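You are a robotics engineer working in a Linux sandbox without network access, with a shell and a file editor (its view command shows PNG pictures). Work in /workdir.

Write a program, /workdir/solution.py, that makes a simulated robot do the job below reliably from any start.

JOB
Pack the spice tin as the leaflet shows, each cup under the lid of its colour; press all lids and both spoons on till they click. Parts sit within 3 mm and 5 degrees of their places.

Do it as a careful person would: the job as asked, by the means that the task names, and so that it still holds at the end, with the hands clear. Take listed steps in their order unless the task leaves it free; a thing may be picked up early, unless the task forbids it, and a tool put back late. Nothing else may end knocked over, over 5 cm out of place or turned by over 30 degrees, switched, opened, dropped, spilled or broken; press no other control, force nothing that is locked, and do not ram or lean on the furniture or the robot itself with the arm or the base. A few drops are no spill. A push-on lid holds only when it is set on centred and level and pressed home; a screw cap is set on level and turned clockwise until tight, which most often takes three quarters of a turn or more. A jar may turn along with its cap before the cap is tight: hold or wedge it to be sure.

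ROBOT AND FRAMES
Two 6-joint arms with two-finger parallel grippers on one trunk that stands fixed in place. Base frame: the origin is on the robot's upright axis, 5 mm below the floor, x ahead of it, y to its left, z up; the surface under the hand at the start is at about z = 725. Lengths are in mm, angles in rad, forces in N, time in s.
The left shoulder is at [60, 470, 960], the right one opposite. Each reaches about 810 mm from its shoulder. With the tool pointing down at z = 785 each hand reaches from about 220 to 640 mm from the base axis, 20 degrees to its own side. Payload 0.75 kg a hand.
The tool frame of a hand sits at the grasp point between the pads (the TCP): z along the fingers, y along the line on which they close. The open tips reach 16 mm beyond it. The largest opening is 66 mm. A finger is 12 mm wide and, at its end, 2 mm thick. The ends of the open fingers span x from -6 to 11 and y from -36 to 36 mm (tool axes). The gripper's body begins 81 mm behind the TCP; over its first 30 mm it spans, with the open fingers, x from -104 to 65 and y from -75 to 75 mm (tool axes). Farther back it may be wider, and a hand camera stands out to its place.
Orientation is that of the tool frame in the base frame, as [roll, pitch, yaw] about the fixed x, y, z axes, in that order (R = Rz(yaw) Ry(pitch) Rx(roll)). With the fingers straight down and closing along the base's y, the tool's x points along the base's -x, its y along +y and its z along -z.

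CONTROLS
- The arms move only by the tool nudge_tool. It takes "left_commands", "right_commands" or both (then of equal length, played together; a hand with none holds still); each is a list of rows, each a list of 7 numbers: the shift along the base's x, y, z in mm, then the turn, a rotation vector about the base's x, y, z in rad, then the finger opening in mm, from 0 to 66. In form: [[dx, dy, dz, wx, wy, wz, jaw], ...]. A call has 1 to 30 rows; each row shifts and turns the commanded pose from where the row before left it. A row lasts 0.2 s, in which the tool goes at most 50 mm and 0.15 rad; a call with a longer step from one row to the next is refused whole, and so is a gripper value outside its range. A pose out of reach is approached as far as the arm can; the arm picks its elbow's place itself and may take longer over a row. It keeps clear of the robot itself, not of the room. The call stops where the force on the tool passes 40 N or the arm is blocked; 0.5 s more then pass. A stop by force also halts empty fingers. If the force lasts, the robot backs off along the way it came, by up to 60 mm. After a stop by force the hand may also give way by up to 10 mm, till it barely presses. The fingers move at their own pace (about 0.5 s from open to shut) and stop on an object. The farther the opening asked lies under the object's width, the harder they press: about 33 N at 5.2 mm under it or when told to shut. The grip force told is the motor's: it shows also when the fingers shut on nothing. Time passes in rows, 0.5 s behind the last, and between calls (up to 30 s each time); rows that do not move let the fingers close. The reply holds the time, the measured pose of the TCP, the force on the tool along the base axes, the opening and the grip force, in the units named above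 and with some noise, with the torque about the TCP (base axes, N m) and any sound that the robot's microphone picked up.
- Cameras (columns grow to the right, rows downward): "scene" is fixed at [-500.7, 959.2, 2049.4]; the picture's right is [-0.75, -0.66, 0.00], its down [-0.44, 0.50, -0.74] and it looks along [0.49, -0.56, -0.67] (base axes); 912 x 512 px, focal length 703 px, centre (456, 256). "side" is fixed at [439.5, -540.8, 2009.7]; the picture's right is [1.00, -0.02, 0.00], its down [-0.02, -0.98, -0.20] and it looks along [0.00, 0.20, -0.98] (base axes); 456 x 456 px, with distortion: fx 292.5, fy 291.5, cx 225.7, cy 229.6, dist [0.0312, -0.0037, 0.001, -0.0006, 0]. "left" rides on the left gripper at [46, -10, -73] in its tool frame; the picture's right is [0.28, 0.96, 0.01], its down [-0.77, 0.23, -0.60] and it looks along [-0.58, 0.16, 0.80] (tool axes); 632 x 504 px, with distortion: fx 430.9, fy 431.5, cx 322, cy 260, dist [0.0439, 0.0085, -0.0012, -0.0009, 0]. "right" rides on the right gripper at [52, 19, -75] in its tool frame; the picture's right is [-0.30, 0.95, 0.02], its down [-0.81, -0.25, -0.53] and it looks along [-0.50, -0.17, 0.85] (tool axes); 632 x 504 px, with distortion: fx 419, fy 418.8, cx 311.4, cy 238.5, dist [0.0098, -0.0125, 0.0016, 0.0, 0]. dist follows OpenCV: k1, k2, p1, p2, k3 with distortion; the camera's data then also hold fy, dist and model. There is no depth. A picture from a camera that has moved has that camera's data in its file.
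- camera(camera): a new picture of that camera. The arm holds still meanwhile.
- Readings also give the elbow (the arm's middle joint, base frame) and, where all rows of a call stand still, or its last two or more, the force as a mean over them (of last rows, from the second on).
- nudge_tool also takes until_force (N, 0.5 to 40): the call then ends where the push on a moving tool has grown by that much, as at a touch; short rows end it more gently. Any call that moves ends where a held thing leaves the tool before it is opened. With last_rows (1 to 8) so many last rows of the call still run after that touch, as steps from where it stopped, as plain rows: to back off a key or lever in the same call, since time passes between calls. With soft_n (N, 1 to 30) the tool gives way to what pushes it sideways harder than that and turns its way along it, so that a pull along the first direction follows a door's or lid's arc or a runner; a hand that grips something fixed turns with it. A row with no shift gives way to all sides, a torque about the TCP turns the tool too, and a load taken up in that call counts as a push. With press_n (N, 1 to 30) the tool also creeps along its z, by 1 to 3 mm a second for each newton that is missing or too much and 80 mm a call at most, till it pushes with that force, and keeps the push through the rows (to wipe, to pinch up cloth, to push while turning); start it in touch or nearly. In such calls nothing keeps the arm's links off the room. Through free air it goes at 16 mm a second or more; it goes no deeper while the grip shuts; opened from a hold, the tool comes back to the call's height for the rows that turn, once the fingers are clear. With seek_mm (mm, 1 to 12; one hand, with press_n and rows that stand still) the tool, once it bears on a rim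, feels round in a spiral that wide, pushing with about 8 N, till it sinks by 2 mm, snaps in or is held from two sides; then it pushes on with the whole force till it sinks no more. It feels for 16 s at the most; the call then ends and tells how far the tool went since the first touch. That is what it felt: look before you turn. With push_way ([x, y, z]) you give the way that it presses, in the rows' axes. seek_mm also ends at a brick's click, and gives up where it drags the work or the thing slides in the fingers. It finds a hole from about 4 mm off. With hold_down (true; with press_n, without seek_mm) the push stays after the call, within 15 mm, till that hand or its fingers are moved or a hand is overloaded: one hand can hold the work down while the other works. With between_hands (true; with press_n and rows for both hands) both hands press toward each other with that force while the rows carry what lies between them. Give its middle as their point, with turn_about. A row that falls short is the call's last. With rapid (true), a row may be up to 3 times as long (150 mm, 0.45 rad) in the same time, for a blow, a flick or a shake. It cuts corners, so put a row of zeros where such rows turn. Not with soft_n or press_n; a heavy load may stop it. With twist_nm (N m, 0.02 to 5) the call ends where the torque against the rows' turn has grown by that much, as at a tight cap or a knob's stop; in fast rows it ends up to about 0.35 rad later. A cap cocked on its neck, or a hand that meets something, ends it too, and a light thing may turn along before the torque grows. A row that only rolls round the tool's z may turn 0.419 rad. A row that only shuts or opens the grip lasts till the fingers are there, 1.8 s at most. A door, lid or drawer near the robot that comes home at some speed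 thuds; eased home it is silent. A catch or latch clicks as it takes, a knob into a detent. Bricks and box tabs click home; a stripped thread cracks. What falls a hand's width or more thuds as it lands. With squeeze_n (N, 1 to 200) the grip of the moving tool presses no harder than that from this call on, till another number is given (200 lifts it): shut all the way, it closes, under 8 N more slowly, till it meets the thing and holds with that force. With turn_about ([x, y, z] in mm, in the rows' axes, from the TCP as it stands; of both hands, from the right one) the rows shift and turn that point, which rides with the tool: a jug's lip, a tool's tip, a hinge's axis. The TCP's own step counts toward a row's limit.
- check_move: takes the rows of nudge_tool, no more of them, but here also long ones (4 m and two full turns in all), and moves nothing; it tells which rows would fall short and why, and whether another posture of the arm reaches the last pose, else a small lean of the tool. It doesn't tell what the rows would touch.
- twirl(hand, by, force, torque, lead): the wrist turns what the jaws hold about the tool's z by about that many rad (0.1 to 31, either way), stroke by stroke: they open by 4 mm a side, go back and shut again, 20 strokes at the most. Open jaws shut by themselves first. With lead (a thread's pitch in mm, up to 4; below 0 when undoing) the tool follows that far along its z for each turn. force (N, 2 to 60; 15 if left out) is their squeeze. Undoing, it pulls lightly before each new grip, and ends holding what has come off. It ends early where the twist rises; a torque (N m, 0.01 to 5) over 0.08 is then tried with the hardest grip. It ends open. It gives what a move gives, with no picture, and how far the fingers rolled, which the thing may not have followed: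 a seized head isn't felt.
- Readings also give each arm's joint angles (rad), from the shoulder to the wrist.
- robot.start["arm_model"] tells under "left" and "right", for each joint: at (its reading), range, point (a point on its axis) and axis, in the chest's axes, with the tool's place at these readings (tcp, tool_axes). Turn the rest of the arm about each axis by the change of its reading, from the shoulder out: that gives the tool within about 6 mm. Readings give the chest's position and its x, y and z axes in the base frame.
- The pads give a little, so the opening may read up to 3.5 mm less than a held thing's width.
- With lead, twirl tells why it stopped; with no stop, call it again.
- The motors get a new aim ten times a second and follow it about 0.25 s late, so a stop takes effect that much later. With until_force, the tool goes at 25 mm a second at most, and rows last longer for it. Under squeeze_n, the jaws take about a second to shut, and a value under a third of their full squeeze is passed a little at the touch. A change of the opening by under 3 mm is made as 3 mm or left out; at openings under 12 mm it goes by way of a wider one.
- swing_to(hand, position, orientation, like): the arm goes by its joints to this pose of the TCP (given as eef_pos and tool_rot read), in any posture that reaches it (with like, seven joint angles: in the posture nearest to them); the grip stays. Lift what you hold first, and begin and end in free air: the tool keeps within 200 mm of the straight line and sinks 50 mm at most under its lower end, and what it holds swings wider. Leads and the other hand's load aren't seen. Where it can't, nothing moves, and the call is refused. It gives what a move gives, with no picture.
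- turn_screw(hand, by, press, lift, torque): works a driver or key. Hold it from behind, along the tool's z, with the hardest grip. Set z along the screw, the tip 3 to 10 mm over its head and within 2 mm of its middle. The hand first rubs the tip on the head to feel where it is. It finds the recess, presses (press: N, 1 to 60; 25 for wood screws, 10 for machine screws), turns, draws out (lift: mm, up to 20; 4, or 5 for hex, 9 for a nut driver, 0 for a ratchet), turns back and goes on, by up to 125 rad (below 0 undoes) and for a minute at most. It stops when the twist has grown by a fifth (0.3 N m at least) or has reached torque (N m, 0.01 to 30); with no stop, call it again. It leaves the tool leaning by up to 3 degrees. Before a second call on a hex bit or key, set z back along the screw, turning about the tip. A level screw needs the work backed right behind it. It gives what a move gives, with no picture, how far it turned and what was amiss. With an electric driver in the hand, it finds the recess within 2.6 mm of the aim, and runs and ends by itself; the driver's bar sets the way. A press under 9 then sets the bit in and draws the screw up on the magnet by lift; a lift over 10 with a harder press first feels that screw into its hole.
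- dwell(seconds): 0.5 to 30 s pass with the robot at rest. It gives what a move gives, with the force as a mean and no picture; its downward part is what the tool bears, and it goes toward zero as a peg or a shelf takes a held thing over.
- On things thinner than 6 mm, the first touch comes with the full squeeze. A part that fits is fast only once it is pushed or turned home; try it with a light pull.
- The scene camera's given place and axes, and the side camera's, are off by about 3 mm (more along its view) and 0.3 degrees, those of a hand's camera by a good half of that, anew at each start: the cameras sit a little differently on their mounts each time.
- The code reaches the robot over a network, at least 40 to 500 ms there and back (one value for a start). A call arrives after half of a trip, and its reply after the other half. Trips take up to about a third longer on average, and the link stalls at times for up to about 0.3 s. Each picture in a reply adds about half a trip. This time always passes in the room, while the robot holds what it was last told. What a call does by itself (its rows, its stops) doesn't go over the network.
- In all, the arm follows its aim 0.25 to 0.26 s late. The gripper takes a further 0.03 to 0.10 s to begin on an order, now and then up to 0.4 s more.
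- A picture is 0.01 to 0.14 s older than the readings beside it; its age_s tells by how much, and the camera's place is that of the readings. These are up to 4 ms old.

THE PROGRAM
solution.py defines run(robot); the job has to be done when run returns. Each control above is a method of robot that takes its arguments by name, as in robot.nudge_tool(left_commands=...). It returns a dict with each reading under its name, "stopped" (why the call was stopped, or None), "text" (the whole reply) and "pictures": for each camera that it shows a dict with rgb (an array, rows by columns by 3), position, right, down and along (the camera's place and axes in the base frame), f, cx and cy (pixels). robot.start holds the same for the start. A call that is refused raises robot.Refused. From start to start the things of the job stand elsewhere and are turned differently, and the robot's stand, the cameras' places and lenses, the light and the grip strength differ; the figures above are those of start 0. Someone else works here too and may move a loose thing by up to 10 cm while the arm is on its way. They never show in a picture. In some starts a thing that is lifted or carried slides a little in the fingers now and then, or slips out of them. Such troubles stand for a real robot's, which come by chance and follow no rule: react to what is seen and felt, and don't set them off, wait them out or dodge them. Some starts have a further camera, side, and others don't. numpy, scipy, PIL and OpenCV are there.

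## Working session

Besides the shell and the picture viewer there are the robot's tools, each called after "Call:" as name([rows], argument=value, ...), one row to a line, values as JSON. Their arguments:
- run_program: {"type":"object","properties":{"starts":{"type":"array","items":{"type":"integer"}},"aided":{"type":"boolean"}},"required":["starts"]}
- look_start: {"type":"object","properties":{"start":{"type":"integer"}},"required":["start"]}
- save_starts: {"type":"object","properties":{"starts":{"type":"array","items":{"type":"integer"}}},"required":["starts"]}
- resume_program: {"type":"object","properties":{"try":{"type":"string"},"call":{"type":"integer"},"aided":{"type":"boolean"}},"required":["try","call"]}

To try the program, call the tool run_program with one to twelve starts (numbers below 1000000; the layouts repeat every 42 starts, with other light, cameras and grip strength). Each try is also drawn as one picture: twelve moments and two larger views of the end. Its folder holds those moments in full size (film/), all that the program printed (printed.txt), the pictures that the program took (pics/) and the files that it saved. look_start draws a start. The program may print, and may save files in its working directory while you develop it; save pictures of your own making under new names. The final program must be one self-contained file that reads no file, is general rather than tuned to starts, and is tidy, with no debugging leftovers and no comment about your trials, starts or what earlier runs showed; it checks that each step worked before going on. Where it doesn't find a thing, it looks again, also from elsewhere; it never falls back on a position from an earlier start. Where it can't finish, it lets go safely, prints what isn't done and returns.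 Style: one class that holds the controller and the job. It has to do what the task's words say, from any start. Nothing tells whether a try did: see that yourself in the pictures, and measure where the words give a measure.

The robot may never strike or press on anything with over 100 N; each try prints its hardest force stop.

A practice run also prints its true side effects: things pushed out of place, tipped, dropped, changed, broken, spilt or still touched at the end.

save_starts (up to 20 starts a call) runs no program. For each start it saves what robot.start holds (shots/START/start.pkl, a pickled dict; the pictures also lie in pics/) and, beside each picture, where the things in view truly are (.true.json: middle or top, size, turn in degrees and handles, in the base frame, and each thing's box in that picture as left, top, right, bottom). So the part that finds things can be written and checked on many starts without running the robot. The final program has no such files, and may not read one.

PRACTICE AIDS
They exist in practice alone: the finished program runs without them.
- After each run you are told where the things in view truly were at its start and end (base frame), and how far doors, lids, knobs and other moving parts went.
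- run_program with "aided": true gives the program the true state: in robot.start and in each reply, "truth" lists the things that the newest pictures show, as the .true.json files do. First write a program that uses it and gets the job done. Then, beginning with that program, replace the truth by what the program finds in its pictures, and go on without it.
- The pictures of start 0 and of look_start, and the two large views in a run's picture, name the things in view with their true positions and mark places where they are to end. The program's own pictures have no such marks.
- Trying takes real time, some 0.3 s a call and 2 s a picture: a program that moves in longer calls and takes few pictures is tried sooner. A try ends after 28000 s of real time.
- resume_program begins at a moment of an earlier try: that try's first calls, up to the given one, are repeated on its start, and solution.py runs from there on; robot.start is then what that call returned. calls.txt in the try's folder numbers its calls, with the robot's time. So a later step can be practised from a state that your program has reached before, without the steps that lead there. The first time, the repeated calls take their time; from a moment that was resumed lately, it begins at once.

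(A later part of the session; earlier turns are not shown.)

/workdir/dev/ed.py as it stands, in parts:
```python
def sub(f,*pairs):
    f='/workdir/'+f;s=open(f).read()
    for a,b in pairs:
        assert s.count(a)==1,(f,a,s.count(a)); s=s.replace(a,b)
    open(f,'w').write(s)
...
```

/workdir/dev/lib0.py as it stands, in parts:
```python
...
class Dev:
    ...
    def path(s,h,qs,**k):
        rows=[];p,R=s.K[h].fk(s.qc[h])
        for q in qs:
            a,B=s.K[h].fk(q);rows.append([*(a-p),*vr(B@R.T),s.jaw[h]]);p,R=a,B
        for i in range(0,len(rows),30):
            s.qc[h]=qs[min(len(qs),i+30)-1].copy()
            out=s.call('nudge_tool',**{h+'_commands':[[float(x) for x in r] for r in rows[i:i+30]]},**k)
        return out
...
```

```bash
cd /workdir && cat dev/a_leaf.py; ls shots | tr '\n' ' '; echo; ls runs | tail -30 | tr '\n' ' '; ls v | head -50 | tr '\n' ' '; cat dev/x_dev.py dev/x_log.py
```

```text
import cv2,glob,sys,numpy as np
sift=cv2.SIFT_create(2500)
ref=cv2.imread('/workdir/runs/055_start136/pics/007_right.png')
m=np.zeros(ref.shape[:2],np.uint8);cv2.fillPoly(m,[np.array([(445,150),(630,370),(630,503),(140,503),(165,320)])],255)
k0,d0=sift.detectAndCompute(ref,m);ims=[]
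for d in sorted(glob.glob('/workdir/runs/'+sys.argv[1])):
    best=(-1,np.zeros((130,190,3),np.uint8))
    for f in sorted(glob.glob(d+'/pics/0[0-6]*.png')):
        if 'left' in f: continue
        im=cv2.imread(f)
        if 'right' not in f: im=cv2.resize(im,None,fx=2,fy=2,interpolation=cv2.INTER_CUBIC)
        k,dd=sift.detectAndCompute(im,None)
        g=[a for a,b in cv2.BFMatcher().knnMatch(d0,dd,2) if a.distance<.8*b.distance]
        if len(g)<12: continue
        H,ok=cv2.findHomography(np.float32([k[a.trainIdx].pt for a in g]),np.float32([k0[a.queryIdx].pt for a in g]),cv2.RANSAC,3)
        if H is None or ok.sum()<12: continue
        w=cv2.warpPerspective(im,H,(640,560),flags=cv2.INTER_CUBIC)[400:530,130:320]
        s=np.corrcoef(w[:100,20:].mean(2).ravel(),ref[400:500,150:320].mean(2).ravel())[0,1]
        if s>best[0]: best=(s,w)
    c=best[1].astype(float);c=(c/np.maximum(np.percentile(c.reshape(-1,3),85,0),1)*220).clip(0,255).astype(np.uint8)
    cv2.putText(c,d.split('start')[1],(2,14),0,.5,(255,0,255),2);ims.append(c)
ims+=[ims[0]*0]*(-len(ims)%6)
cv2.imwrite('/workdir/v/a.png',np.vstack([np.hstack(ims[i:i+6]) for i in range(0,len(ims),6)]))
0 1 10 11 12 13 14 15 16 17 18 19 2 20 21 22 23 24 25 26 27 28 29 3 30 31 32 33 34 35 36 37 38 39 4 42 47 5 6 66 7 8 9 
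055_start145 055_start147 055_start149 055_start155 055_start156 055_start161 056_start170 056_start171 056_start172 056_start173 056_start174 056_start175 056_start176 056_start177 056_start178 056_start179 056_start40 056_start41 057_start149 057_start180 057_start181 057_start182 057_start183 057_start184 057_start185 057_start186 057_start187 057_start188 057_start189 057_start190 a.png b.png ba_006_start0.pkl ba_006_start12.pkl ba_006_start5.pkl c14_11.pkl c14_2.pkl c14_24.pkl c14_27.pkl c14_30.pkl c14_9.pkl cal0.pkl cal12.pkl cal5.pkl col.pkl e1.py e2.py e3.py e4.py e5.py e6.py fing.pkl leaf.py m.txt mont.py pr.py q1.py q2.py q3.py q4.py q5.py q6.py q7.py q8.py q9.py reach.py sh.py src_028 t.py t057.txt tr.sh tr10.pkl tr11.pkl tr12.pkl tr19.pkl tr23.pkl tr24.pkl tr25.pkl tr28.pkl tr36.pkl import pickle,time,copy,os
np.set_printoptions(precision=1,suppress=True,linewidth=200)
def _draw(v,t,o,before=None):
    im=(v.rgb*(0.7+0.3*v.clear[...,None])).clip(0,255).astype(np.uint8);P=t.at+t.size*o[:,:3]@t.axes.T
    f=(np.cross(o[:,3:6]@t.axes.T,t.axes[:,2])*(v.C-P)).sum(1)>0
    for u in project(v,P-np.outer(f*o[:,6]*t.size,t.axes[:,2])): cv2.circle(im,tuple((u*8).round().astype(int)),6,(0,255,255),-1,cv2.LINE_AA,3)
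    return im
_fit=fit
def fit(views,thing,slack,outline=None,tin=None):
    a=thing.at;r=_fit(views,thing,slack,outline,tin)
    if len(views)==1 and hasattr(views[0],'n'):
        v=views[0];v.k=getattr(v,'k',0)+1;im=_draw(v,thing,thing.kind.outline if outline is None else outline)
        cv2.putText(im,'%d %.2f %.2f %s'%(v.n,*r,thing.at-a),(5,20),0,.6,(255,0,255),2);cv2.imwrite('fit_%03d_%d.jpg'%(v.n,v.k),im[...,::-1])
    return r
class Spy:
    def __init__(s,robot): s.r=robot;s.start=robot.start;s.Refused=robot.Refused;s.n=0;s.T={t['name']:t for t in robot.start.get('truth',[])};s.f=open('trace.txt','w');s.last=robot.start;s.spoons=[]
    def __getattr__(s,name):
        def call(**k):
            if s.n>1500: raise SystemExit('too many calls')
            r=getattr(s.r,name)(**k);s.n+=1;s.T.update({t['name']:t for t in r.get('truth',[])})
            for t in r.get('truth',[]):
                if 'spoon' in t['name']: s.spoons=[u for u in s.spoons if norm(np.subtract(u['centre'],t['centre']))>3]+[t]
            if 'clock' in r and 'left_eef_pos' in r:
                s.last=r;x={k:v for k,v in r.items() if v and 'joints allow' not in k and not k.startswith(('stops so','stopped in')) and not k.startswith(('left_','right_','left joints','right joints','chest','clock','text','truth','pictures'))}
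                if x: (x!={'heard':'snap'} and print('  !',s.n,str(x)[:95]));print('  !',s.n,x,file=s.f)
            return r
        return call
class Dev(Packer):
    def look(s,arm):
        v=Packer.look(s,arm);v.n=s.robot.n
        if s.parts:
            w=copy.copy(v);w.rgb=w.rgb.astype(np.uint8);w.arm=None;w.hand=arm.hand;pickle.dump(w.__dict__,open('view_%03d.pkl'%v.n,'wb'))
        return v
    def move(s,arm,*legs,**k):
        try: Packer.move(s,arm,*legs,**k)
        finally: print(s.robot.n,s.robot.last['clock'],arm.hand[0],'goal',legs[-1][0],'miss',arm.p-legs[-1][0],turn_of(arm.axes@legs[-1][1].T)*1e3,'F',arm.force,'w',arm.width,'spare',(arm.aim-arm.q-lead(arm,arm.q,arm.sense))*1e3,file=s.robot.f,flush=True)
    def save(s,tag):
        K=['TIN','CUP','LID','GLASS','SPOON','CUP_TRAY','LID_TRAY']
        class Pk(pickle.Pickler):
            def persistent_id(_,o):
                if o is Record: return 'Record'
                for k in K:
                    if o is globals()[k]: return k
        Pk(open('state_%d.pkl'%s.robot.n,'wb')).dump({k:v for k,v in s.__dict__.items() if k not in('robot','views')});print('== saved',s.robot.n,tag,'t',s.robot.last['clock'])
    def load(s,run,n):
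        class Un(pickle.Unpickler):
            def persistent_load(_,k): return globals()[k]
        s.__dict__.update(Un(open('/workdir/runs/%s/state_%d.pkl'%(run,n),'rb')).load());s.robot.n=n;s.views=[]
SP=dict(zip(COLOURS,'salt turmeric mustard chilli cardamom masala cumin'.split()))
def true(P,name):
    T=P.robot.T;c,k=(name.split()+[''])[:2];n='glass tin lid' if c=='glass' else SP[c]+' cup' if k=='cup' else c+' cup lid'
    f=lambda t:np.r_[t['centre'][:2],t['foot_top_z'][0]]
    return (f(T[n])-f(T['round spice tin']),T[n]['tilt']) if n in T else None
def resume(robot,run,n):
    P=Dev.__new__(Dev);P.robot=Spy(robot);P.load(run,n);return P
def _wrap(name,after):
    def f(s,*a,**k):
        arm=a[0] if hasattr(a[0],'hand') else None;pre=(getattr(arm,'hold',0),getattr(arm,'hold_axes',np.eye(3)),s.robot.n)
        r=getattr(Packer,name)(s,*a,**k);after(s,a,r,pre);return r
    setattr(Dev,name,f)
def _t(s,*a): print('   ',s.robot.n,*a,file=s.robot.f,flush=True)
_wrap('see_load',lambda s,a,r,pre:_t(s,'HOLD',a[0].load.name,'w',a[0].width,a[0].hold-pre[0],turn_of(a[0].hold_axes@pre[1].T)*1e3))
_wrap('guide',lambda s,a,r,pre:_t(s,'GUIDE',r,'to',np.array(a[4][-1:]),'calls',s.robot.n-pre[2]))
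_wrap('see_tin',lambda s,a,r,pre:_t(s,'SEE',s.tin.at,'head %.1f'%np.degrees(s.heading),' '.join(t.name[:2] for t in r),np.array([norm((c.at-s.slot(i))[:2]) for i,c in enumerate(s.cups) if c.packed])))
def _send(s,arm,aims):
    try: Packer.send(s,arm,aims)
    finally:
        if getattr(s,'goal',None) is not None: _t(s,'PRESS',arm.p+arm.axes@s.point-s.goal,'F',turn(-UP*bearing(arm,arm.p))@arm.force,arm.width,s.robot.last.get('heard'))
def _press(s,arm,point,goal,*a):
    s.goal=goal;s.point=point;_t(s,'PRESS0',arm.p+arm.axes@point-s.goal,'F',turn(-UP*bearing(arm,arm.p))@arm.force)
    try: return Packer.press(s,arm,point,goal,*a)
    finally: s.goal=None
Dev.send=_send;Dev.press=_press
def _attempt(s,step,*a):
    r=Packer.attempt(s,step,*a)
    if not r: print('T',s.robot.n,getattr(s,'note',''),str(s.trouble)[4:50]);_t(s,'TROUBLE',step.__name__,s.trouble)
    return r
def _transfer(s,t):
    s.note='';n=s.robot.n;_t(s,'TRANSFER',t.name)
    try: Packer.transfer(s,t)
    finally:
        s.quiet_save();_t(s,'DONE',t.name,s.note,errs(s,t) if t.packed else '>')
def _grasp(s,t,c):
    s.note='%s%.0f/%.0f'%(c.arm.hand[0],c.cost,100*np.arccos(-c.take[2,2]));Packer.grasp(s,t,c)
def _seek(s,t):
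    a=t.at;n=s.robot.n
    try: Packer.seek(s,t)
    finally: (t is not s.tin or norm(t.at-a)>13) and print('  seek',n,s.robot.n,t.name,t.at-a,'tilt %.2f'%np.arccos(min(1,t.axes[2,2])))
def quiet_save(s):
    import io,contextlib
    tr=s.__dict__.pop('trouble',None)
    with contextlib.redirect_stdout(io.StringIO()): s.save('')
    s.trouble=tr
def errs(P,t=None):
    T=P.robot.T
    if not T: return ''
    if t is not None and t.kind in (GLASS,SPOON): return true(P,'glass lid')[0] if t.kind is GLASS else 'ok'
    c=np.array([true(P,(l if l.packed else t).name)[0][:2] for t,l in zip(P.cups,P.lids)]);k=[i for i,t in enumerate(P.cups) if t.packed and i]
    if not k: return ''
    h=np.angle(np.mean([np.exp(1j*(heading_of(c[i])-(i-1)*np.pi/3)) for i in k]))
    return np.array([norm(c[i]-(i>0)*55.6*P.size*way(h+(i-1)*np.pi/3)[:2]) for i in [0]+k]).max().round(1)
def _tidy(s):
    n=s.robot.n;Packer.tidy(s);s.quiet_save();print('%d-%d tidy'%(n,s.robot.n),errs(s),max(norm((c.at-s.slot(i))[:2]) for i,c in enumerate(s.cups)).round(1))
def _straighten(s,lid):
    n=s.robot.n;e=s.off_slot(lid);_t(s,'STRAIGHTEN',lid.name,e,np.array([s.off_slot(l)[:2] for l in s.lids]).ravel())
    Packer.straighten(s,lid);_t(s,'SEEN',s.off_slot(lid));print('%s%.1f'%(lid.name[:2],norm(e)),end=' ')
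Dev.straighten=_straighten
def _push_in(s,t,c):
    try: Packer.push_in(s,t,c)
    finally: g=s.goals(t)[0];_t(s,'LIES',g.axes.T@(t.at-g.at),turn_of(g.axes.T@t.axes)[2:]*57.3)
Dev.push_in=_push_in
def _survey(s):
    try: Packer.survey(s)
    finally: keep(s)
    s.quiet_save();print(s.robot.n,'survey size %.3f'%s.size,s.tin.at,[int(norm((s.tin.at-a.shoulder)[:2])) for a in s.arms])
def keep(P):
    V=[]
    for v in P.views:
        d={k:v.__dict__[k] for k in ('K','slop','q','width','p','axes','C','R','J')};d['hand']=v.arm.hand
        d['rgb']=cv2.imencode('.png',v.rgb.clip(0,255).round().astype(np.uint8))[1];d['clear']=cv2.imencode('.png',v.clear)[1];V.append(d)
    pickle.dump((V,P.robot.T,P.robot.spoons),open('views.pkl','wb'))
Dev.attempt=_attempt;Dev.transfer=_transfer;Dev.grasp=_grasp;Dev.seek=_seek;Dev.quiet_save=quiet_save;Dev.tidy=_tidy;Dev.survey=_survey
def _check(s):
    try: Packer.check_spoons(s)
    finally:
        s.quiet_save();print('spoons',*['%s %.1f'%(g.axes.T@(t.at-g.at),turn_of(g.axes.T@t.axes)[2]*57.3) for t,g in zip(s.spoons,s.clips(s.glass))],'cups',errs(s),'glass %.1f'%((np.degrees(heading_of(s.glass.axes[:,0])-s.heading)+45)%90-45))
Dev.check_spoons=_check
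_print=print
def print(*a,**k):
    if not (a and str(a[0]).startswith('Setback')): _print(*a,**k)
def run(robot):
    P=Dev(Spy(robot));P.run();print('END',P.robot.n,P.robot.last['clock'])
```

```bash
cd /workdir && cp runs/055_start136/pics/007_right.png v/b.png && time python dev/a_leaf.py '05[67]_*'
```

```text
numpy/lib/_function_base_impl.py:3065: RuntimeWarning: invalid value encountered in divide
  c /= stddev[:, None]
numpy/lib/_function_base_impl.py:3066: RuntimeWarning: invalid value encountered in divide
  c /= stddev[None, :]

real	0m34.763s
user	0m40.840s
sys	0m3.633s
```

View /workdir/v/b.png

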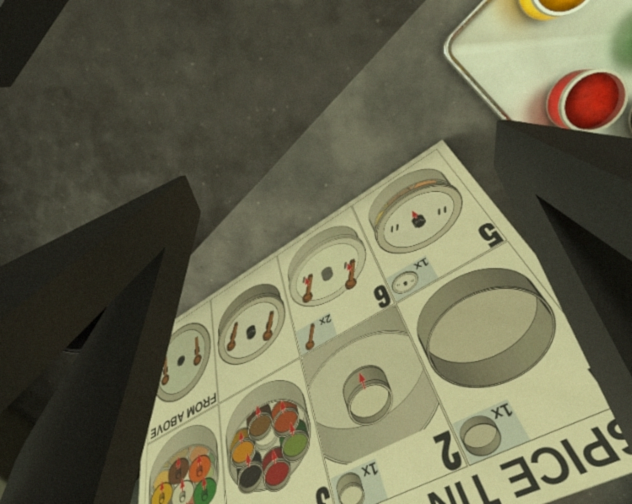

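View /workdir/v/a.png

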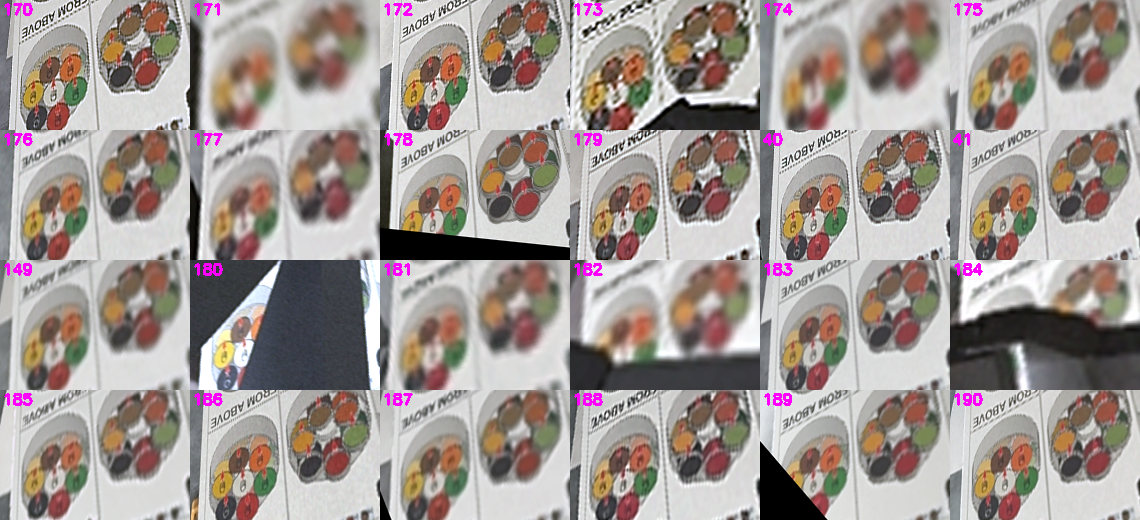

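```bash
cd /workdir && cat dev/ed.py && cat > v/e7.py <<'EOF'
import sys; sys.path.insert(0,'/workdir/dev')
from ed import sub
sub('k_job',('''np.linspace(1.5, 2.1, 12)''','''1.0 + 1.1 * np.linspace(0, 1, 16) ** 2'''),
 ('''self.table + 175, swing, 0.25) for swing in swings''','''self.table + 175, swing, 0.0) for swing in swings'''))
EOF
python v/e7.py; grep -n "linspace(0, 1, 16)\|swing, 0.0)" src/k_job.py; python dev/build.py x_dev.py x_log.py && echo built
```

```text
def sub(f,*pairs):
    f='/workdir/'+f;s=open(f).read()
    for a,b in pairs:
        assert s.count(a)==1,(f,a,s.count(a)); s=s.replace(a,b)
    open(f,'w').write(s)
def cut(f,a,b,new):
    f='/workdir/'+f;s=open(f).read();i=s.index(a);j=s.index(b,i+1) if b else len(s);open(f,'w').write(s[:i]+new+s[j:])
builtTraceback (most recent call last):
  File "/workdir/v/e7.py", line 3, in <module>
    sub('k_job',('''np.linspace(1.5, 2.1, 12)''','''1.0 + 1.1 * np.linspace(0, 1, 16) ** 2'''),
    ~~~^^^^^^^^^^^^^^^^^^^^^^^^^^^^^^^^^^^^^^^^^^^^^^^^^^^^^^^^^^^^^^^^^^^^^^^^^^^^^^^^^^^^^^^^
     ('''self.table + 175, swing, 0.25) for swing in swings''','''self.table + 175, swing, 0.0) for swing in swings'''))
     ^^^^^^^^^^^^^^^^^^^^^^^^^^^^^^^^^^^^^^^^^^^^^^^^^^^^^^^^^^^^^^^^^^^^^^^^^^^^^^^^^^^^^^^^^^^^^^^^^^^^^^^^^^^^^^^^^^^
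  File "/workdir/dev/ed.py", line 2, in sub
    f='/workdir/'+f;s=open(f).read()
                      ~~~~^^^
FileNotFoundError: [Errno 2] No such file or directory: '/workdir/k_job'
```

```bash
cd /workdir && sed -i "s#sub('k_job'#sub('src/k_job.py'#; s#'''self.table + 175, swing, 0.0#'''self.table + 195, swing, 0.0#" v/e7.py && python v/e7.py && grep -n "linspace(0, 1, 16)\|swing, 0.0)" src/k_job.py && python dev/build.py x_dev.py x_log.py && echo built; cat dev/a_margin.py; df -h /workdir | tail -1
```

```text
67:        return self.sweep(self.nearest_arm(self.tin.at), [(self.tin.at, self.table + 195, swing, 0.0) for swing in swings])
94:        for tolerance in 1.0 + 1.1 * np.linspace(0, 1, 16) ** 2:
built
exec(open('/workdir/dev/off.py').read())
import re
R=[];S=[]
for d in sorted(glob.glob('/workdir/runs/%s_*/trace.txt'%sys.argv[1])):
    run=d.split('/')[-2];tr=open(d).read()
    if 'DONE glass' not in tr: continue
    P=state(run,int(re.findall(r'(\d+) DONE',tr)[-1]))
    if not P.spoons[0].packed: continue
    c=np.array([complex(*(t.at-P.tin.at)[:2]) for t in P.cups])+(.38+.21j);k=np.r_[0,np.exp(1j*np.pi/3*np.arange(6))]*RING*P.size
    e=lambda h:np.abs(c-k*np.exp(1j*h)).max();g=P.heading+(heading_of(P.glass.axes[:,0])-P.heading+np.pi/4)%(np.pi/2)-np.pi/4
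    R.append([e(P.heading),e(np.angle(c[1])),max(e(np.angle(c[i]/k[i])) for i in range(1,7)),e(g),np.mean([e(P.heading+x)<3 for x in np.radians(np.linspace(-2.5,2.5,21))]),tr.count('STRAIGHTEN')])
    L=tr.split('\n')
    for i,l in enumerate(L):
        if 'STRAIGHTEN' in l:
            j=COLOURS.index(l.split()[2]);n=[x for x in L[i:] if 'SEEN' in x or ' SEE ' in x];m=[a for a,x in enumerate(n) if 'SEEN' in x]
            if m: S.append(float(re.findall(r'\[(.*?)\]',n[m[0]+1])[-1].split()[j]))
R=np.array(R);print(len(R),'best/yellow/anycup/glass/5deg/n');print(R.mean(0),R.max(0),(R>3).mean(0),sep='\n');print('after straighten',len(S),np.percentile(S,[25,50,75,90,100]))
/dev/vda        252G   26G   56G  32% /
```

Call:
run_program(starts=[191,192,193,194,195,196,197,198], aided=true)

```text
start 191: the program ran to its end; ended at 1413 s after 843 calls; force stops 0; side effects: none; picture: runs/058_start191/film.png
truly, at the start (base frame, mm): round spice tin middle [551.0, -38.0, 754.0], turned -115.0 degrees; salt cup middle [557.0, -320.0, 747.0], turned 60.0 degrees; turmeric cup middle [414.0, -298.0, 747.0], turned -161.0 degrees; mustard cup middle [577.0, -244.0, 747.0], turned 125.0 degrees; chilli cup middle [508.0, -268.0, 747.0], turned 131.0 degrees; cardamom cup middle [496.0, -184.0, 747.0], turned 64.0 degrees; masala cup middle [490.0, -351.0, 747.0], turned 47.0 degrees; cumin cup middle [448.0, -229.0, 747.0], turned 114.0 degrees; white cup lid middle [503.0, 351.0, 739.0], turned -61.0 degrees; yellow cup lid middle [546.0, 400.0, 739.0], turned -54.0 degrees; black cup lid middle [470.0, 406.0, 739.0], turned -116.0 degrees; red cup lid middle [585.0, 333.0, 739.0], turned 138.0 degrees; green cup lid middle [500.0, 465.0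, 739.0], turned 79.0 degrees; orange cup lid middle [579.0, 465.0, 739.0], turned 76.0 degrees; brown cup lid middle [611.0, 394.0, 739.0], turned 125.0 degrees; glass tin lid middle [568.0, 199.0, 747.0], turned 145.0 degrees
truly, at the end (base frame, mm): round spice tin middle [447.0, -27.0, 754.0], turned -117.0 degrees; salt cup middle [448.0, -27.0, 747.0], turned 91.0 degrees; turmeric cup middle [409.0, -63.0, 747.0], turned -145.0 degrees; mustard cup middle [459.0, -80.0, 747.0], turned -160.0 degrees; chilli cup middle [498.0, -45.0, 747.0], turned 79.0 degrees; cardamom cup middle [487.0, 7.0, 747.0], turned 94.0 degrees; cumin cup middle [397.0, -12.0, 747.0], turned 67.0 degrees; white cup lid middle [448.0, -27.0, 768.0], turned -61.0 degrees; yellow cup lid middle [409.0, -63.0, 768.0], turned -81.0 degrees; black cup lid middle [459.0, -80.0, 768.0], turned -102.0 degrees; red cup lid middle [498.0, -45.0, 768.0], turned 70.0 degrees; green cup lid middle [487.0, 7.0, 768.0], turned -10.0 degrees; orange cup lid middle [436.0, 23.0, 768.0], turned 29.0 degrees; brown cup lid middle [397.0, -12.0, 768.0], turned 69.0 degrees; glass tin lid middle [447.0, -27.0, 788.0], turned 42.0 degrees; wooden spice spoon middle [482.0, 4.0, 790.0], turned -139.0 degrees
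66 survey size 0.952 [546.7 -31.6 725. ] [654, 698]
T 444 l4/48 red lid caught on an edge
T 448 l4/48 red lid cannot be set down as it is held
T 452 l4/48 red lid cannot be set down as it is held
  seek 466 471 red lid [ 0.2 -0.5  0. ] tilt 0.00
T 569 l1/18 orange lid caught on an edge
T 621 l1/18 brown lid caught on an edge
br2.5 ye2.0 wh1.0 648-708 tidy 1.4 1.0
spoons [0.1 0.2 0. ] -1.3 [0.2 0.3 0.2] 0.3 cups 1.9 glass -0.1
END 843 1413.2

start 192: the program ran to its end; ended at 1231 s after 779 calls; force stops 0; side effects: none; picture: runs/058_start192/film.png
truly, at the start (base frame, mm): round spice tin middle [583.0, -83.0, 747.0], turned -75.0 degrees; salt cup middle [439.0, -353.0, 740.0], turned 172.0 degrees; turmeric cup middle [477.0, -247.0, 740.0], turned 134.0 degrees; mustard cup middle [545.0, -232.0, 740.0], turned -101.0 degrees; chilli cup middle [515.0, -384.0, 740.0], turned -73.0 degrees; cardamom cup middle [585.0, -347.0, 740.0], turned 23.0 degrees; masala cup middle [619.0, -257.0, 740.0], turned -109.0 degrees; cumin cup middle [514.0, -320.0, 740.0], turned -3.0 degrees; white cup lid middle [643.0, 413.0, 732.0], turned -99.0 degrees; yellow cup lid middle [535.0, 369.0, 732.0], turned 143.0 degrees; black cup lid middle [629.0, 285.0, 732.0], turned -96.0 degrees; red cup lid middle [597.0, 342.0, 732.0], turned 59.0 degrees; green cup lid middle [580.0, 420.0, 732.0], turned 62.0 degrees; orange cup lid middle [554.0, 290.0, 732.0], turned -90.0 degrees; brown cup lid middle [673.0, 354.0, 732.0], turned -100.0 degrees; glass tin lid middle [585.0, 159.0, 740.0], turned 50.0 degrees
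truly, at the end (base frame, mm): round spice tin middle [461.0, -22.0, 747.0], turned -79.0 degrees; salt cup middle [461.0, -23.0, 740.0], turned -159.0 degrees; turmeric cup middle [428.0, -62.0, 740.0], turned 148.0 degrees; mustard cup middle [478.0, -70.0, 740.0], turned -24.0 degrees; chilli cup middle [512.0, -33.0, 740.0], turned -134.0 degrees; cardamom cup middle [495.0, 17.0, 740.0], turned 98.0 degrees; masala cup middle [444.0, 26.0, 740.0], turned -35.0 degrees; cumin cup middle [410.0, -11.0, 740.0], turned -33.0 degrees; white cup lid middle [461.0, -23.0, 761.0], turned -146.0 degrees; yellow cup lid middle [428.0, -62.0, 761.0], turned 51.0 degrees; black cup lid middle [478.0, -70.0, 761.0], turned -131.0 degrees; red cup lid middle [512.0, -33.0, 761.0], turned 59.0 degrees; green cup lid middle [495.0, 17.0, 761.0], turned 16.0 degrees; orange cup lid middle [444.0, 26.0, 761.0], turned -120.0 degrees; brown cup lid middle [410.0, -11.0, 761.0], turned -130.0 degrees; glass tin lid middle [461.0, -22.0, 781.0], turned 49.0 degrees
66 survey size 0.930 [580.2 -89.3 717.9] [644, 763]
T 163 r1/18 fingers missed the black cup
  seek 166 170 black cup [-59.8  -6.3   0.3] tilt 0.00
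T 170 r1/18 black cup was moved
T 425 l9/54 black lid caught on an edge
wh1.2 or1.3 590-632 tidy 1.4 1.0
T 698 l4/42 first spoon lies off its place
T 698 l4/42 first spoon did not click
spoons [ 0.2  0.2 -0.4] 0.4 [ 0.3  0.3 -0.2] -1.0 cups 1.3 glass -0.2
END 779 1231.0

start 193: the program ran to its end; ended at 1664 s after 974 calls; force stops 0; side effects: none; picture: runs/058_start193/film.png
truly, at the start (base frame, mm): round spice tin middle [585.0, -143.0, 748.0], turned -72.0 degrees; salt cup middle [527.0, -367.0, 741.0], turned 56.0 degrees; turmeric cup middle [656.0, -320.0, 741.0], turned 172.0 degrees; mustard cup middle [549.0, -443.0, 741.0], turned -47.0 degrees; chilli cup middle [674.0, -424.0, 741.0], turned -100.0 degrees; cardamom cup middle [607.0, -402.0, 741.0], turned -173.0 degrees; masala cup middle [582.0, -285.0, 741.0], turned -108.0 degrees; cumin cup middle [625.0, -473.0, 741.0], turned 127.0 degrees; white cup lid middle [345.0, 331.0, 732.0], turned -106.0 degrees; yellow cup lid middle [425.0, 224.0, 732.0], turned 87.0 degrees; black cup lid middle [380.0, 272.0, 732.0], turned -121.0 degrees; red cup lid middle [521.0, 301.0, 732.0], turned -141.0 degrees; green cup lid middle [457.0, 360.0, 732.0], turned 83.0 degrees; orange cup lid middle [444.0, 287.0, 732.0], turned -127.0 degrees; brown cup lid middle [493.0, 229.0, 732.0], turned -170.0 degrees; glass tin lid middle [514.0, 75.0, 741.0], turned -48.0 degrees
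truly, at the end (base frame, mm): round spice tin middle [528.0, -162.0, 748.0], turned -72.0 degrees; salt cup middle [528.0, -162.0, 741.0], turned 71.0 degrees; turmeric cup middle [585.0, -179.0, 741.0], turned 159.0 degrees; mustard cup middle [571.0, -121.0, 741.0], turned 12.0 degrees; chilli cup middle [515.0, -104.0, 741.0], turned 3.0 degrees; cardamom cup middle [473.0, -145.0, 741.0], turned 174.0 degrees; masala cup middle [486.0, -201.0, 741.0], turned -33.0 degrees; cumin cup middle [541.0, -218.0, 741.0], turned -125.0 degrees; white cup lid middle [528.0, -162.0, 765.0], turned 118.0 degrees; yellow cup lid middle [585.0, -179.0, 765.0], turned 134.0 degrees; black cup lid middle [571.0, -121.0, 765.0], turned 144.0 degrees; red cup lid middle [515.0, -104.0, 765.0], turned 118.0 degrees; green cup lid middle [473.0, -145.0, 765.0], turned 87.0 degrees; orange cup lid middle [486.0, -201.0, 765.0], turned -55.0 degrees; brown cup lid middle [541.0, -218.0, 765.0], turned -126.0 degrees; glass tin lid middle [528.0, -162.0, 787.0], turned -18.0 degrees
66 survey size 1.053 [ 577.4 -144.9  714.5] [611, 803]
ye1.5 726-754 tidy 1.1 1.0
773-778 tidy 1.1 1.0
  ! 788 {'stopped': 'stopped in row 9 (right hand): the held thing left the tool; the commanded pose is
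T 788 r8/66 right arm was stopped: stopped in row 9 (right
  seek 794 799 glass lid [-1.1 -0.7  4. ] tilt 0.00
or1.0 799-819 tidy 1.3 0.9
T 919 r4/24 second spoon lies off its place
T 919 r4/24 second spoon did not click
spoons [ 0.  -0.   0.3] 0.3 [-0.4 -0.1  1.5] 0.2 cups 1.3 glass -0.9
END 974 1664.1

start 194: the program ran to its end; ended at 1373 s after 882 calls; force stops 0; side effects: none; picture: runs/058_start194/film.png
truly, at the start (base frame, mm): round spice tin middle [468.0, -157.0, 760.0], turned -93.0 degrees; salt cup middle [412.0, -449.0, 752.0], turned 29.0 degrees; turmeric cup middle [348.0, -335.0, 752.0], turned 73.0 degrees; mustard cup middle [424.0, -305.0, 752.0], turned 22.0 degrees; chilli cup middle [405.0, -376.0, 752.0], turned -155.0 degrees; cardamom cup middle [330.0, -405.0, 752.0], turned -132.0 degrees; masala cup middle [482.0, -447.0, 752.0], turned -42.0 degrees; cumin cup middle [479.0, -370.0, 752.0], turned -24.0 degrees; white cup lid middle [625.0, 350.0, 743.0], turned -33.0 degrees; yellow cup lid middle [503.0, 238.0, 743.0], turned -9.0 degrees; black cup lid middle [555.0, 374.0, 743.0], turned -91.0 degrees; red cup lid middle [571.0, 292.0, 743.0], turned -107.0 degrees; green cup lid middle [586.0, 216.0, 743.0], turned 158.0 degrees; orange cup lid middle [653.0, 273.0, 743.0], turned -31.0 degrees; brown cup lid middle [505.0, 316.0, 743.0], turned 81.0 degrees; glass tin lid middle [528.0, 60.0, 752.0], turned 120.0 degrees
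truly, at the end (base frame, mm): round spice tin middle [469.0, -156.0, 760.0], turned -93.0 degrees; salt cup middle [470.0, -156.0, 752.0], turned 74.0 degrees; turmeric cup middle [411.0, -140.0, 752.0], turned 27.0 degrees; mustard cup middle [427.0, -198.0, 752.0], turned 52.0 degrees; chilli cup middle [485.0, -213.0, 752.0], turned -50.0 degrees; cardamom cup middle [527.0, -171.0, 752.0], turned -104.0 degrees; masala cup middle [513.0, -113.0, 752.0], turned 18.0 degrees; cumin cup middle [454.0, -99.0, 752.0], turned 66.0 degrees; white cup lid middle [470.0, -156.0, 776.0], turned -93.0 degrees; yellow cup lid middle [411.0, -140.0, 776.0], turned -57.0 degrees; black cup lid middle [427.0, -198.0, 776.0], turned -165.0 degrees; red cup lid middle [485.0, -213.0, 776.0], turned 178.0 degrees; green cup lid middle [527.0, -171.0, 776.0], turned 101.0 degrees; orange cup lid middle [513.0, -113.0, 776.0], turned -90.0 degrees; brown cup lid middle [454.0, -99.0, 776.0], turned 22.0 degrees; glass tin lid middle [469.0, -156.0, 799.0], turned 166.0 degrees
66 survey size 1.078 [ 463.2 -156.1  727.5] [510, 744]
bl1.4 ye1.1 re1.1 665-724 tidy 1.1 0.8
T 838 r4/42 first spoon caught on an edge
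T 849 r4/42 first spoon caught on an edge
spoons [-0.3 -0.   0.6] 0.0 [-0.6 -0.   0.2] 2.4 cups 1.7 glass 0.7
END 882 1373.1

start 195: the program ran to its end; ended at 1595 s after 1056 calls; force stops 0; side effects: none; picture: runs/058_start195/film.png
truly, at the start (base frame, mm): round spice tin middle [510.0, -111.0, 745.0], turned -175.0 degrees; salt cup middle [589.0, -425.0, 739.0], turned -111.0 degrees; turmeric cup middle [582.0, -261.0, 739.0], turned -107.0 degrees; mustard cup middle [576.0, -332.0, 739.0], turned -54.0 degrees; chilli cup middle [638.0, -293.0, 739.0], turned -122.0 degrees; cardamom cup middle [517.0, -282.0, 739.0], turned -62.0 degrees; masala cup middle [514.0, -374.0, 739.0], turned -163.0 degrees; cumin cup middle [637.0, -379.0, 739.0], turned -73.0 degrees; white cup lid middle [564.0, 404.0, 730.0], turned -66.0 degrees; yellow cup lid middle [515.0, 270.0, 730.0], turned 50.0 degrees; black cup lid middle [610.0, 345.0, 730.0], turned 147.0 degrees; red cup lid middle [479.0, 386.0, 730.0], turned 52.0 degrees; green cup lid middle [475.0, 324.0, 730.0], turned -76.0 degrees; orange cup lid middle [543.0, 337.0, 730.0], turned 128.0 degrees; brown cup lid middle [590.0, 285.0, 730.0], turned -163.0 degrees; glass tin lid middle [590.0, 153.0, 738.0], turned 169.0 degrees
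truly, at the end (base frame, mm): round spice tin middle [470.0, -78.0, 745.0], turned -177.0 degrees; salt cup middle [469.0, -77.0, 738.0], turned -68.0 degrees; turmeric cup middle [471.0, -25.0, 738.0], turned -34.0 degrees; mustard cup middle [425.0, -50.0, 738.0], turned -99.0 degrees; chilli cup middle [424.0, -102.0, 738.0], turned -111.0 degrees; cardamom cup middle [469.0, -130.0, 738.0], turned -5.0 degrees; masala cup middle [514.0, -105.0, 738.0], turned 153.0 degrees; cumin cup middle [517.0, -52.0, 738.0], turned -59.0 degrees; white cup lid middle [469.0, -77.0, 760.0], turned -118.0 degrees; yellow cup lid middle [471.0, -25.0, 760.0], turned 30.0 degrees; black cup lid middle [425.0, -50.0, 760.0], turned 132.0 degrees; red cup lid middle [424.0, -102.0, 760.0], turned 23.0 degrees; green cup lid middle [469.0, -130.0, 760.0], turned -109.0 degrees; orange cup lid middle [514.0, -105.0, 760.0], turned 76.0 degrees; brown cup lid middle [517.0, -52.0, 760.0], turned 167.0 degrees; glass tin lid middle [470.0, -78.0, 780.0], turned 88.0 degrees
66 survey size 0.947 [ 515.  -104.7  716.1] [583, 733]
T 516 r2/24 red lid caught on an edge
T 654 r2/24 orange lid did not click
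ye2.7 re2.2 gr2.0 or1.5 br1.4 wh1.3 771-880 tidy 1.1 1.0
T 961 r7/42 first spoon caught on an edge
spoons [-0.4  0.3  0.7] -0.5 [-0.1  0.   0.8] -0.5 cups 1.4 glass -0.2
END 1056 1594.8

start 196: the program ran to its end; ended at 1500 s after 826 calls; force stops 0; side effects: none; picture: runs/058_start196/film.png
truly, at the start (base frame, mm): round spice tin middle [487.0, -19.0, 740.0], turned 38.0 degrees; salt cup middle [512.0, -232.0, 733.0], turned -66.0 degrees; turmeric cup middle [628.0, -198.0, 733.0], turned -35.0 degrees; mustard cup middle [563.0, -187.0, 733.0], turned 92.0 degrees; chilli cup middle [663.0, -268.0, 733.0], turned 56.0 degrees; cardamom cup middle [614.0, -326.0, 733.0], turned 90.0 degrees; masala cup middle [585.0, -255.0, 733.0], turned 43.0 degrees; cumin cup middle [535.0, -328.0, 733.0], turned 70.0 degrees; white cup lid middle [513.0, 425.0, 724.0], turned 68.0 degrees; yellow cup lid middle [386.0, 320.0, 724.0], turned 146.0 degrees; black cup lid middle [363.0, 406.0, 724.0], turned 180.0 degrees; red cup lid middle [397.0, 479.0, 724.0], turned -96.0 degrees; green cup lid middle [471.0, 480.0, 724.0], turned -76.0 degrees; orange cup lid middle [435.0, 414.0, 724.0], turned 67.0 degrees; brown cup lid middle [483.0, 366.0, 724.0], turned 180.0 degrees; glass tin lid middle [488.0, 223.0, 733.0], turned 59.0 degrees
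truly, at the end (base frame, mm): round spice tin middle [475.0, -67.0, 740.0], turned 38.0 degrees; salt cup middle [476.0, -67.0, 733.0], turned -51.0 degrees; turmeric cup middle [436.0, -107.0, 733.0], turned -20.0 degrees; mustard cup middle [491.0, -121.0, 733.0], turned 167.0 degrees; chilli cup middle [530.0, -81.0, 733.0], turned 41.0 degrees; cardamom cup middle [515.0, -27.0, 733.0], turned 120.0 degrees; masala cup middle [461.0, -13.0, 733.0], turned 118.0 degrees; cumin cup middle [421.0, -53.0, 733.0], turned 40.0 degrees; white cup lid middle [476.0, -67.0, 756.0], turned 85.0 degrees; yellow cup lid middle [436.0, -107.0, 756.0], turned 117.0 degrees; black cup lid middle [491.0, -121.0, 756.0], turned 135.0 degrees; red cup lid middle [530.0, -81.0, 756.0], turned -125.0 degrees; green cup lid middle [515.0, -27.0, 756.0], turned 178.0 degrees; orange cup lid middle [461.0, -13.0, 756.0], turned -24.0 degrees; brown cup lid middle [421.0, -53.0, 756.0], turned 105.0 degrees; glass tin lid middle [475.0, -67.0, 778.0], turned 45.0 degrees
66 survey size 1.027 [491.8 -16.6 713.1] [625, 650]
or2.0 bl1.2 gr1.0 588-647 tidy 1.5 0.9
666-671 tidy 1.5 1.0
T 797 l4/48 first spoon caught on an edge
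spoons [ 0.1  0.2 -0.2] 1.0 [-0.1  0.1  0.2] 0.4 cups 1.6 glass -0.1
END 826 1499.9

start 197: the program ran to its end; ended at 1038 s after 403 calls; force stops 0; side effects: none; picture: runs/058_start197/film.png
truly, at the start (base frame, mm): round spice tin middle [457.0, 65.0, 743.0], turned -93.0 degrees; salt cup middle [487.0, -129.0, 736.0], turned -172.0 degrees; turmeric cup middle [544.0, -184.0, 736.0], turned 54.0 degrees; mustard cup middle [459.0, -280.0, 736.0], turned -48.0 degrees; chilli cup middle [374.0, -228.0, 736.0], turned 52.0 degrees; cardamom cup middle [389.0, -144.0, 736.0], turned -45.0 degrees; masala cup middle [463.0, -211.0, 736.0], turned 58.0 degrees; cumin cup middle [533.0, -259.0, 736.0], turned -67.0 degrees; white cup lid middle [448.0, 427.0, 728.0], turned 166.0 degrees; yellow cup lid middle [411.0, 559.0, 728.0], turned -6.0 degrees; black cup lid middle [402.0, 493.0, 728.0], turned 163.0 degrees; red cup lid middle [515.0, 440.0, 728.0], turned 160.0 degrees; green cup lid middle [462.0, 504.0, 728.0], turned -45.0 degrees; orange cup lid middle [482.0, 573.0, 728.0], turned 157.0 degrees; brown cup lid middle [531.0, 518.0, 728.0], turned 19.0 degrees; glass tin lid middle [517.0, 295.0, 736.0], turned 170.0 degrees
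truly, at the end (base frame, mm): round spice tin middle [420.0, 83.0, 743.0], turned -93.0 degrees; salt cup middle [420.0, 83.0, 736.0], turned -172.0 degrees; turmeric cup middle [421.0, 136.0, 736.0], turned 99.0 degrees; mustard cup middle [419.0, -181.0, 749.0], turned -8.0 degrees; chilli cup middle [374.0, -228.0, 736.0], turned 52.0 degrees; cardamom cup middle [388.0, -142.0, 736.0], turned -44.0 degrees; masala cup middle [467.0, -215.0, 736.0], turned 60.0 degrees; cumin cup middle [533.0, -259.0, 736.0], turned -67.0 degrees; white cup lid middle [448.0, 427.0, 728.0], turned 166.0 degrees; yellow cup lid middle [411.0, 559.0, 728.0], turned -6.0 degrees; black cup lid middle [402.0, 493.0, 728.0], turned 163.0 degrees; red cup lid middle [515.0, 440.0, 728.0], turned 160.0 degrees; green cup lid middle [462.0, 504.0, 728.0], turned -45.0 degrees; orange cup lid middle [482.0, 573.0, 728.0], turned 157.0 degrees; brown cup lid middle [531.0, 518.0, 728.0], turned 19.0 degrees; glass tin lid middle [517.0, 295.0, 736.0], turned 170.0 degrees
66 survey size 0.986 [458.4  67.3 715.8] [668, 566]
  ! 182 {'stopped': 'stopped in row 7 (right hand): the held thing left the tool; the commanded pose is
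T 182 r4/6 right arm was stopped: stopped in row 7 (right
  seek 189 209 black cup [0. 0. 0.] tilt 0.00
T 209 r4/6 black cup was not found
  seek 213 232 black cup [0. 0. 0.] tilt 0.00
T 232 r4/6 black cup was not found
  seek 236 255 black cup [-117.5  475.8   32.3] tilt 0.37
T 255 r4/6 black cup was moved
  seek 258 276 black cup [0. 0. 0.] tilt 0.37
T 276 l0/22 black cup was not found
  seek 279 297 black cup [0. 0. 0.] tilt 0.37
T 297 l0/22 black cup was not found
  seek 300 318 black cup [0. 0. 0.] tilt 0.37
T 318 l0/22 black cup was not found
  seek 321 339 black cup [0. 0. 0.] tilt 0.37
T 339 l0/22 black cup was not found
  seek 342 360 black cup [0. 0. 0.] tilt 0.37
T 360 l0/22 black cup was not found
  seek 363 381 black cup [0. 0. 0.] tilt 0.37
T 381 l0/22 black cup was not found
  seek 384 402 black cup [0. 0. 0.] tilt 0.37
T 402 l0/22 black cup was not found
Stopped because the black cup was not found. Not packed: black cup, red cup, green cup, orange cup, brown cup, white lid, yellow lid, black lid, red lid, green lid, orange lid, brown lid, glass lid, first spoon, second spoon.
END 403 1038.1

start 198: the program ran to its end; ended at 1554 s after 799 calls; force stops 0; side effects: none; picture: runs/058_start198/film.png
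truly, at the start (base frame, mm): round spice tin middle [471.0, 71.0, 746.0], turned -73.0 degrees; salt cup middle [532.0, -232.0, 739.0], turned -98.0 degrees; turmeric cup middle [443.0, -90.0, 739.0], turned -88.0 degrees; mustard cup middle [461.0, -217.0, 739.0], turned -66.0 degrees; chilli cup middle [599.0, -206.0, 739.0], turned -31.0 degrees; cardamom cup middle [578.0, -118.0, 739.0], turned -35.0 degrees; masala cup middle [531.0, -167.0, 739.0], turned 102.0 degrees; cumin cup middle [512.0, -90.0, 739.0], turned -18.0 degrees; white cup lid middle [301.0, 390.0, 731.0], turned -92.0 degrees; yellow cup lid middle [401.0, 492.0, 731.0], turned 143.0 degrees; black cup lid middle [357.0, 538.0, 731.0], turned 175.0 degrees; red cup lid middle [299.0, 512.0, 731.0], turned -4.0 degrees; green cup lid middle [264.0, 458.0, 731.0], turned -125.0 degrees; orange cup lid middle [344.0, 472.0, 731.0], turned 37.0 degrees; brown cup lid middle [413.0, 427.0, 731.0], turned -11.0 degrees; glass tin lid middle [427.0, 278.0, 739.0], turned -177.0 degrees
truly, at the end (base frame, mm): round spice tin middle [432.0, 89.0, 746.0], turned -74.0 degrees; salt cup middle [432.0, 89.0, 739.0], turned -9.0 degrees; turmeric cup middle [432.0, 142.0, 739.0], turned -74.0 degrees; mustard cup middle [386.0, 116.0, 739.0], turned 18.0 degrees; chilli cup middle [385.0, 62.0, 739.0], turned -31.0 degrees; cardamom cup middle [432.0, 35.0, 739.0], turned 24.0 degrees; masala cup middle [479.0, 62.0, 739.0], turned 165.0 degrees; cumin cup middle [478.0, 115.0, 739.0], turned 131.0 degrees; white cup lid middle [432.0, 89.0, 761.0], turned -122.0 degrees; yellow cup lid middle [432.0, 142.0, 761.0], turned 96.0 degrees; black cup lid middle [386.0, 116.0, 761.0], turned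 116.0 degrees; red cup lid middle [385.0, 62.0, 761.0], turned -64.0 degrees; green cup lid middle [432.0, 35.0, 761.0], turned -52.0 degrees; orange cup lid middle [479.0, 62.0, 761.0], turned -88.0 degrees; brown cup lid middle [478.0, 115.0, 761.0], turned -59.0 degrees; glass tin lid middle [432.0, 89.0, 781.0], turned 90.0 degrees
66 survey size 0.967 [467.1  76.7 719.8] [681, 566]
or1.1 668-687 tidy 1.0 0.9
spoons [-0.   0.2  0.2] -0.5 [-0.4  0.3 -0.3] 1.0 cups 1.0 glass -0.2
END 799 1553.8
```

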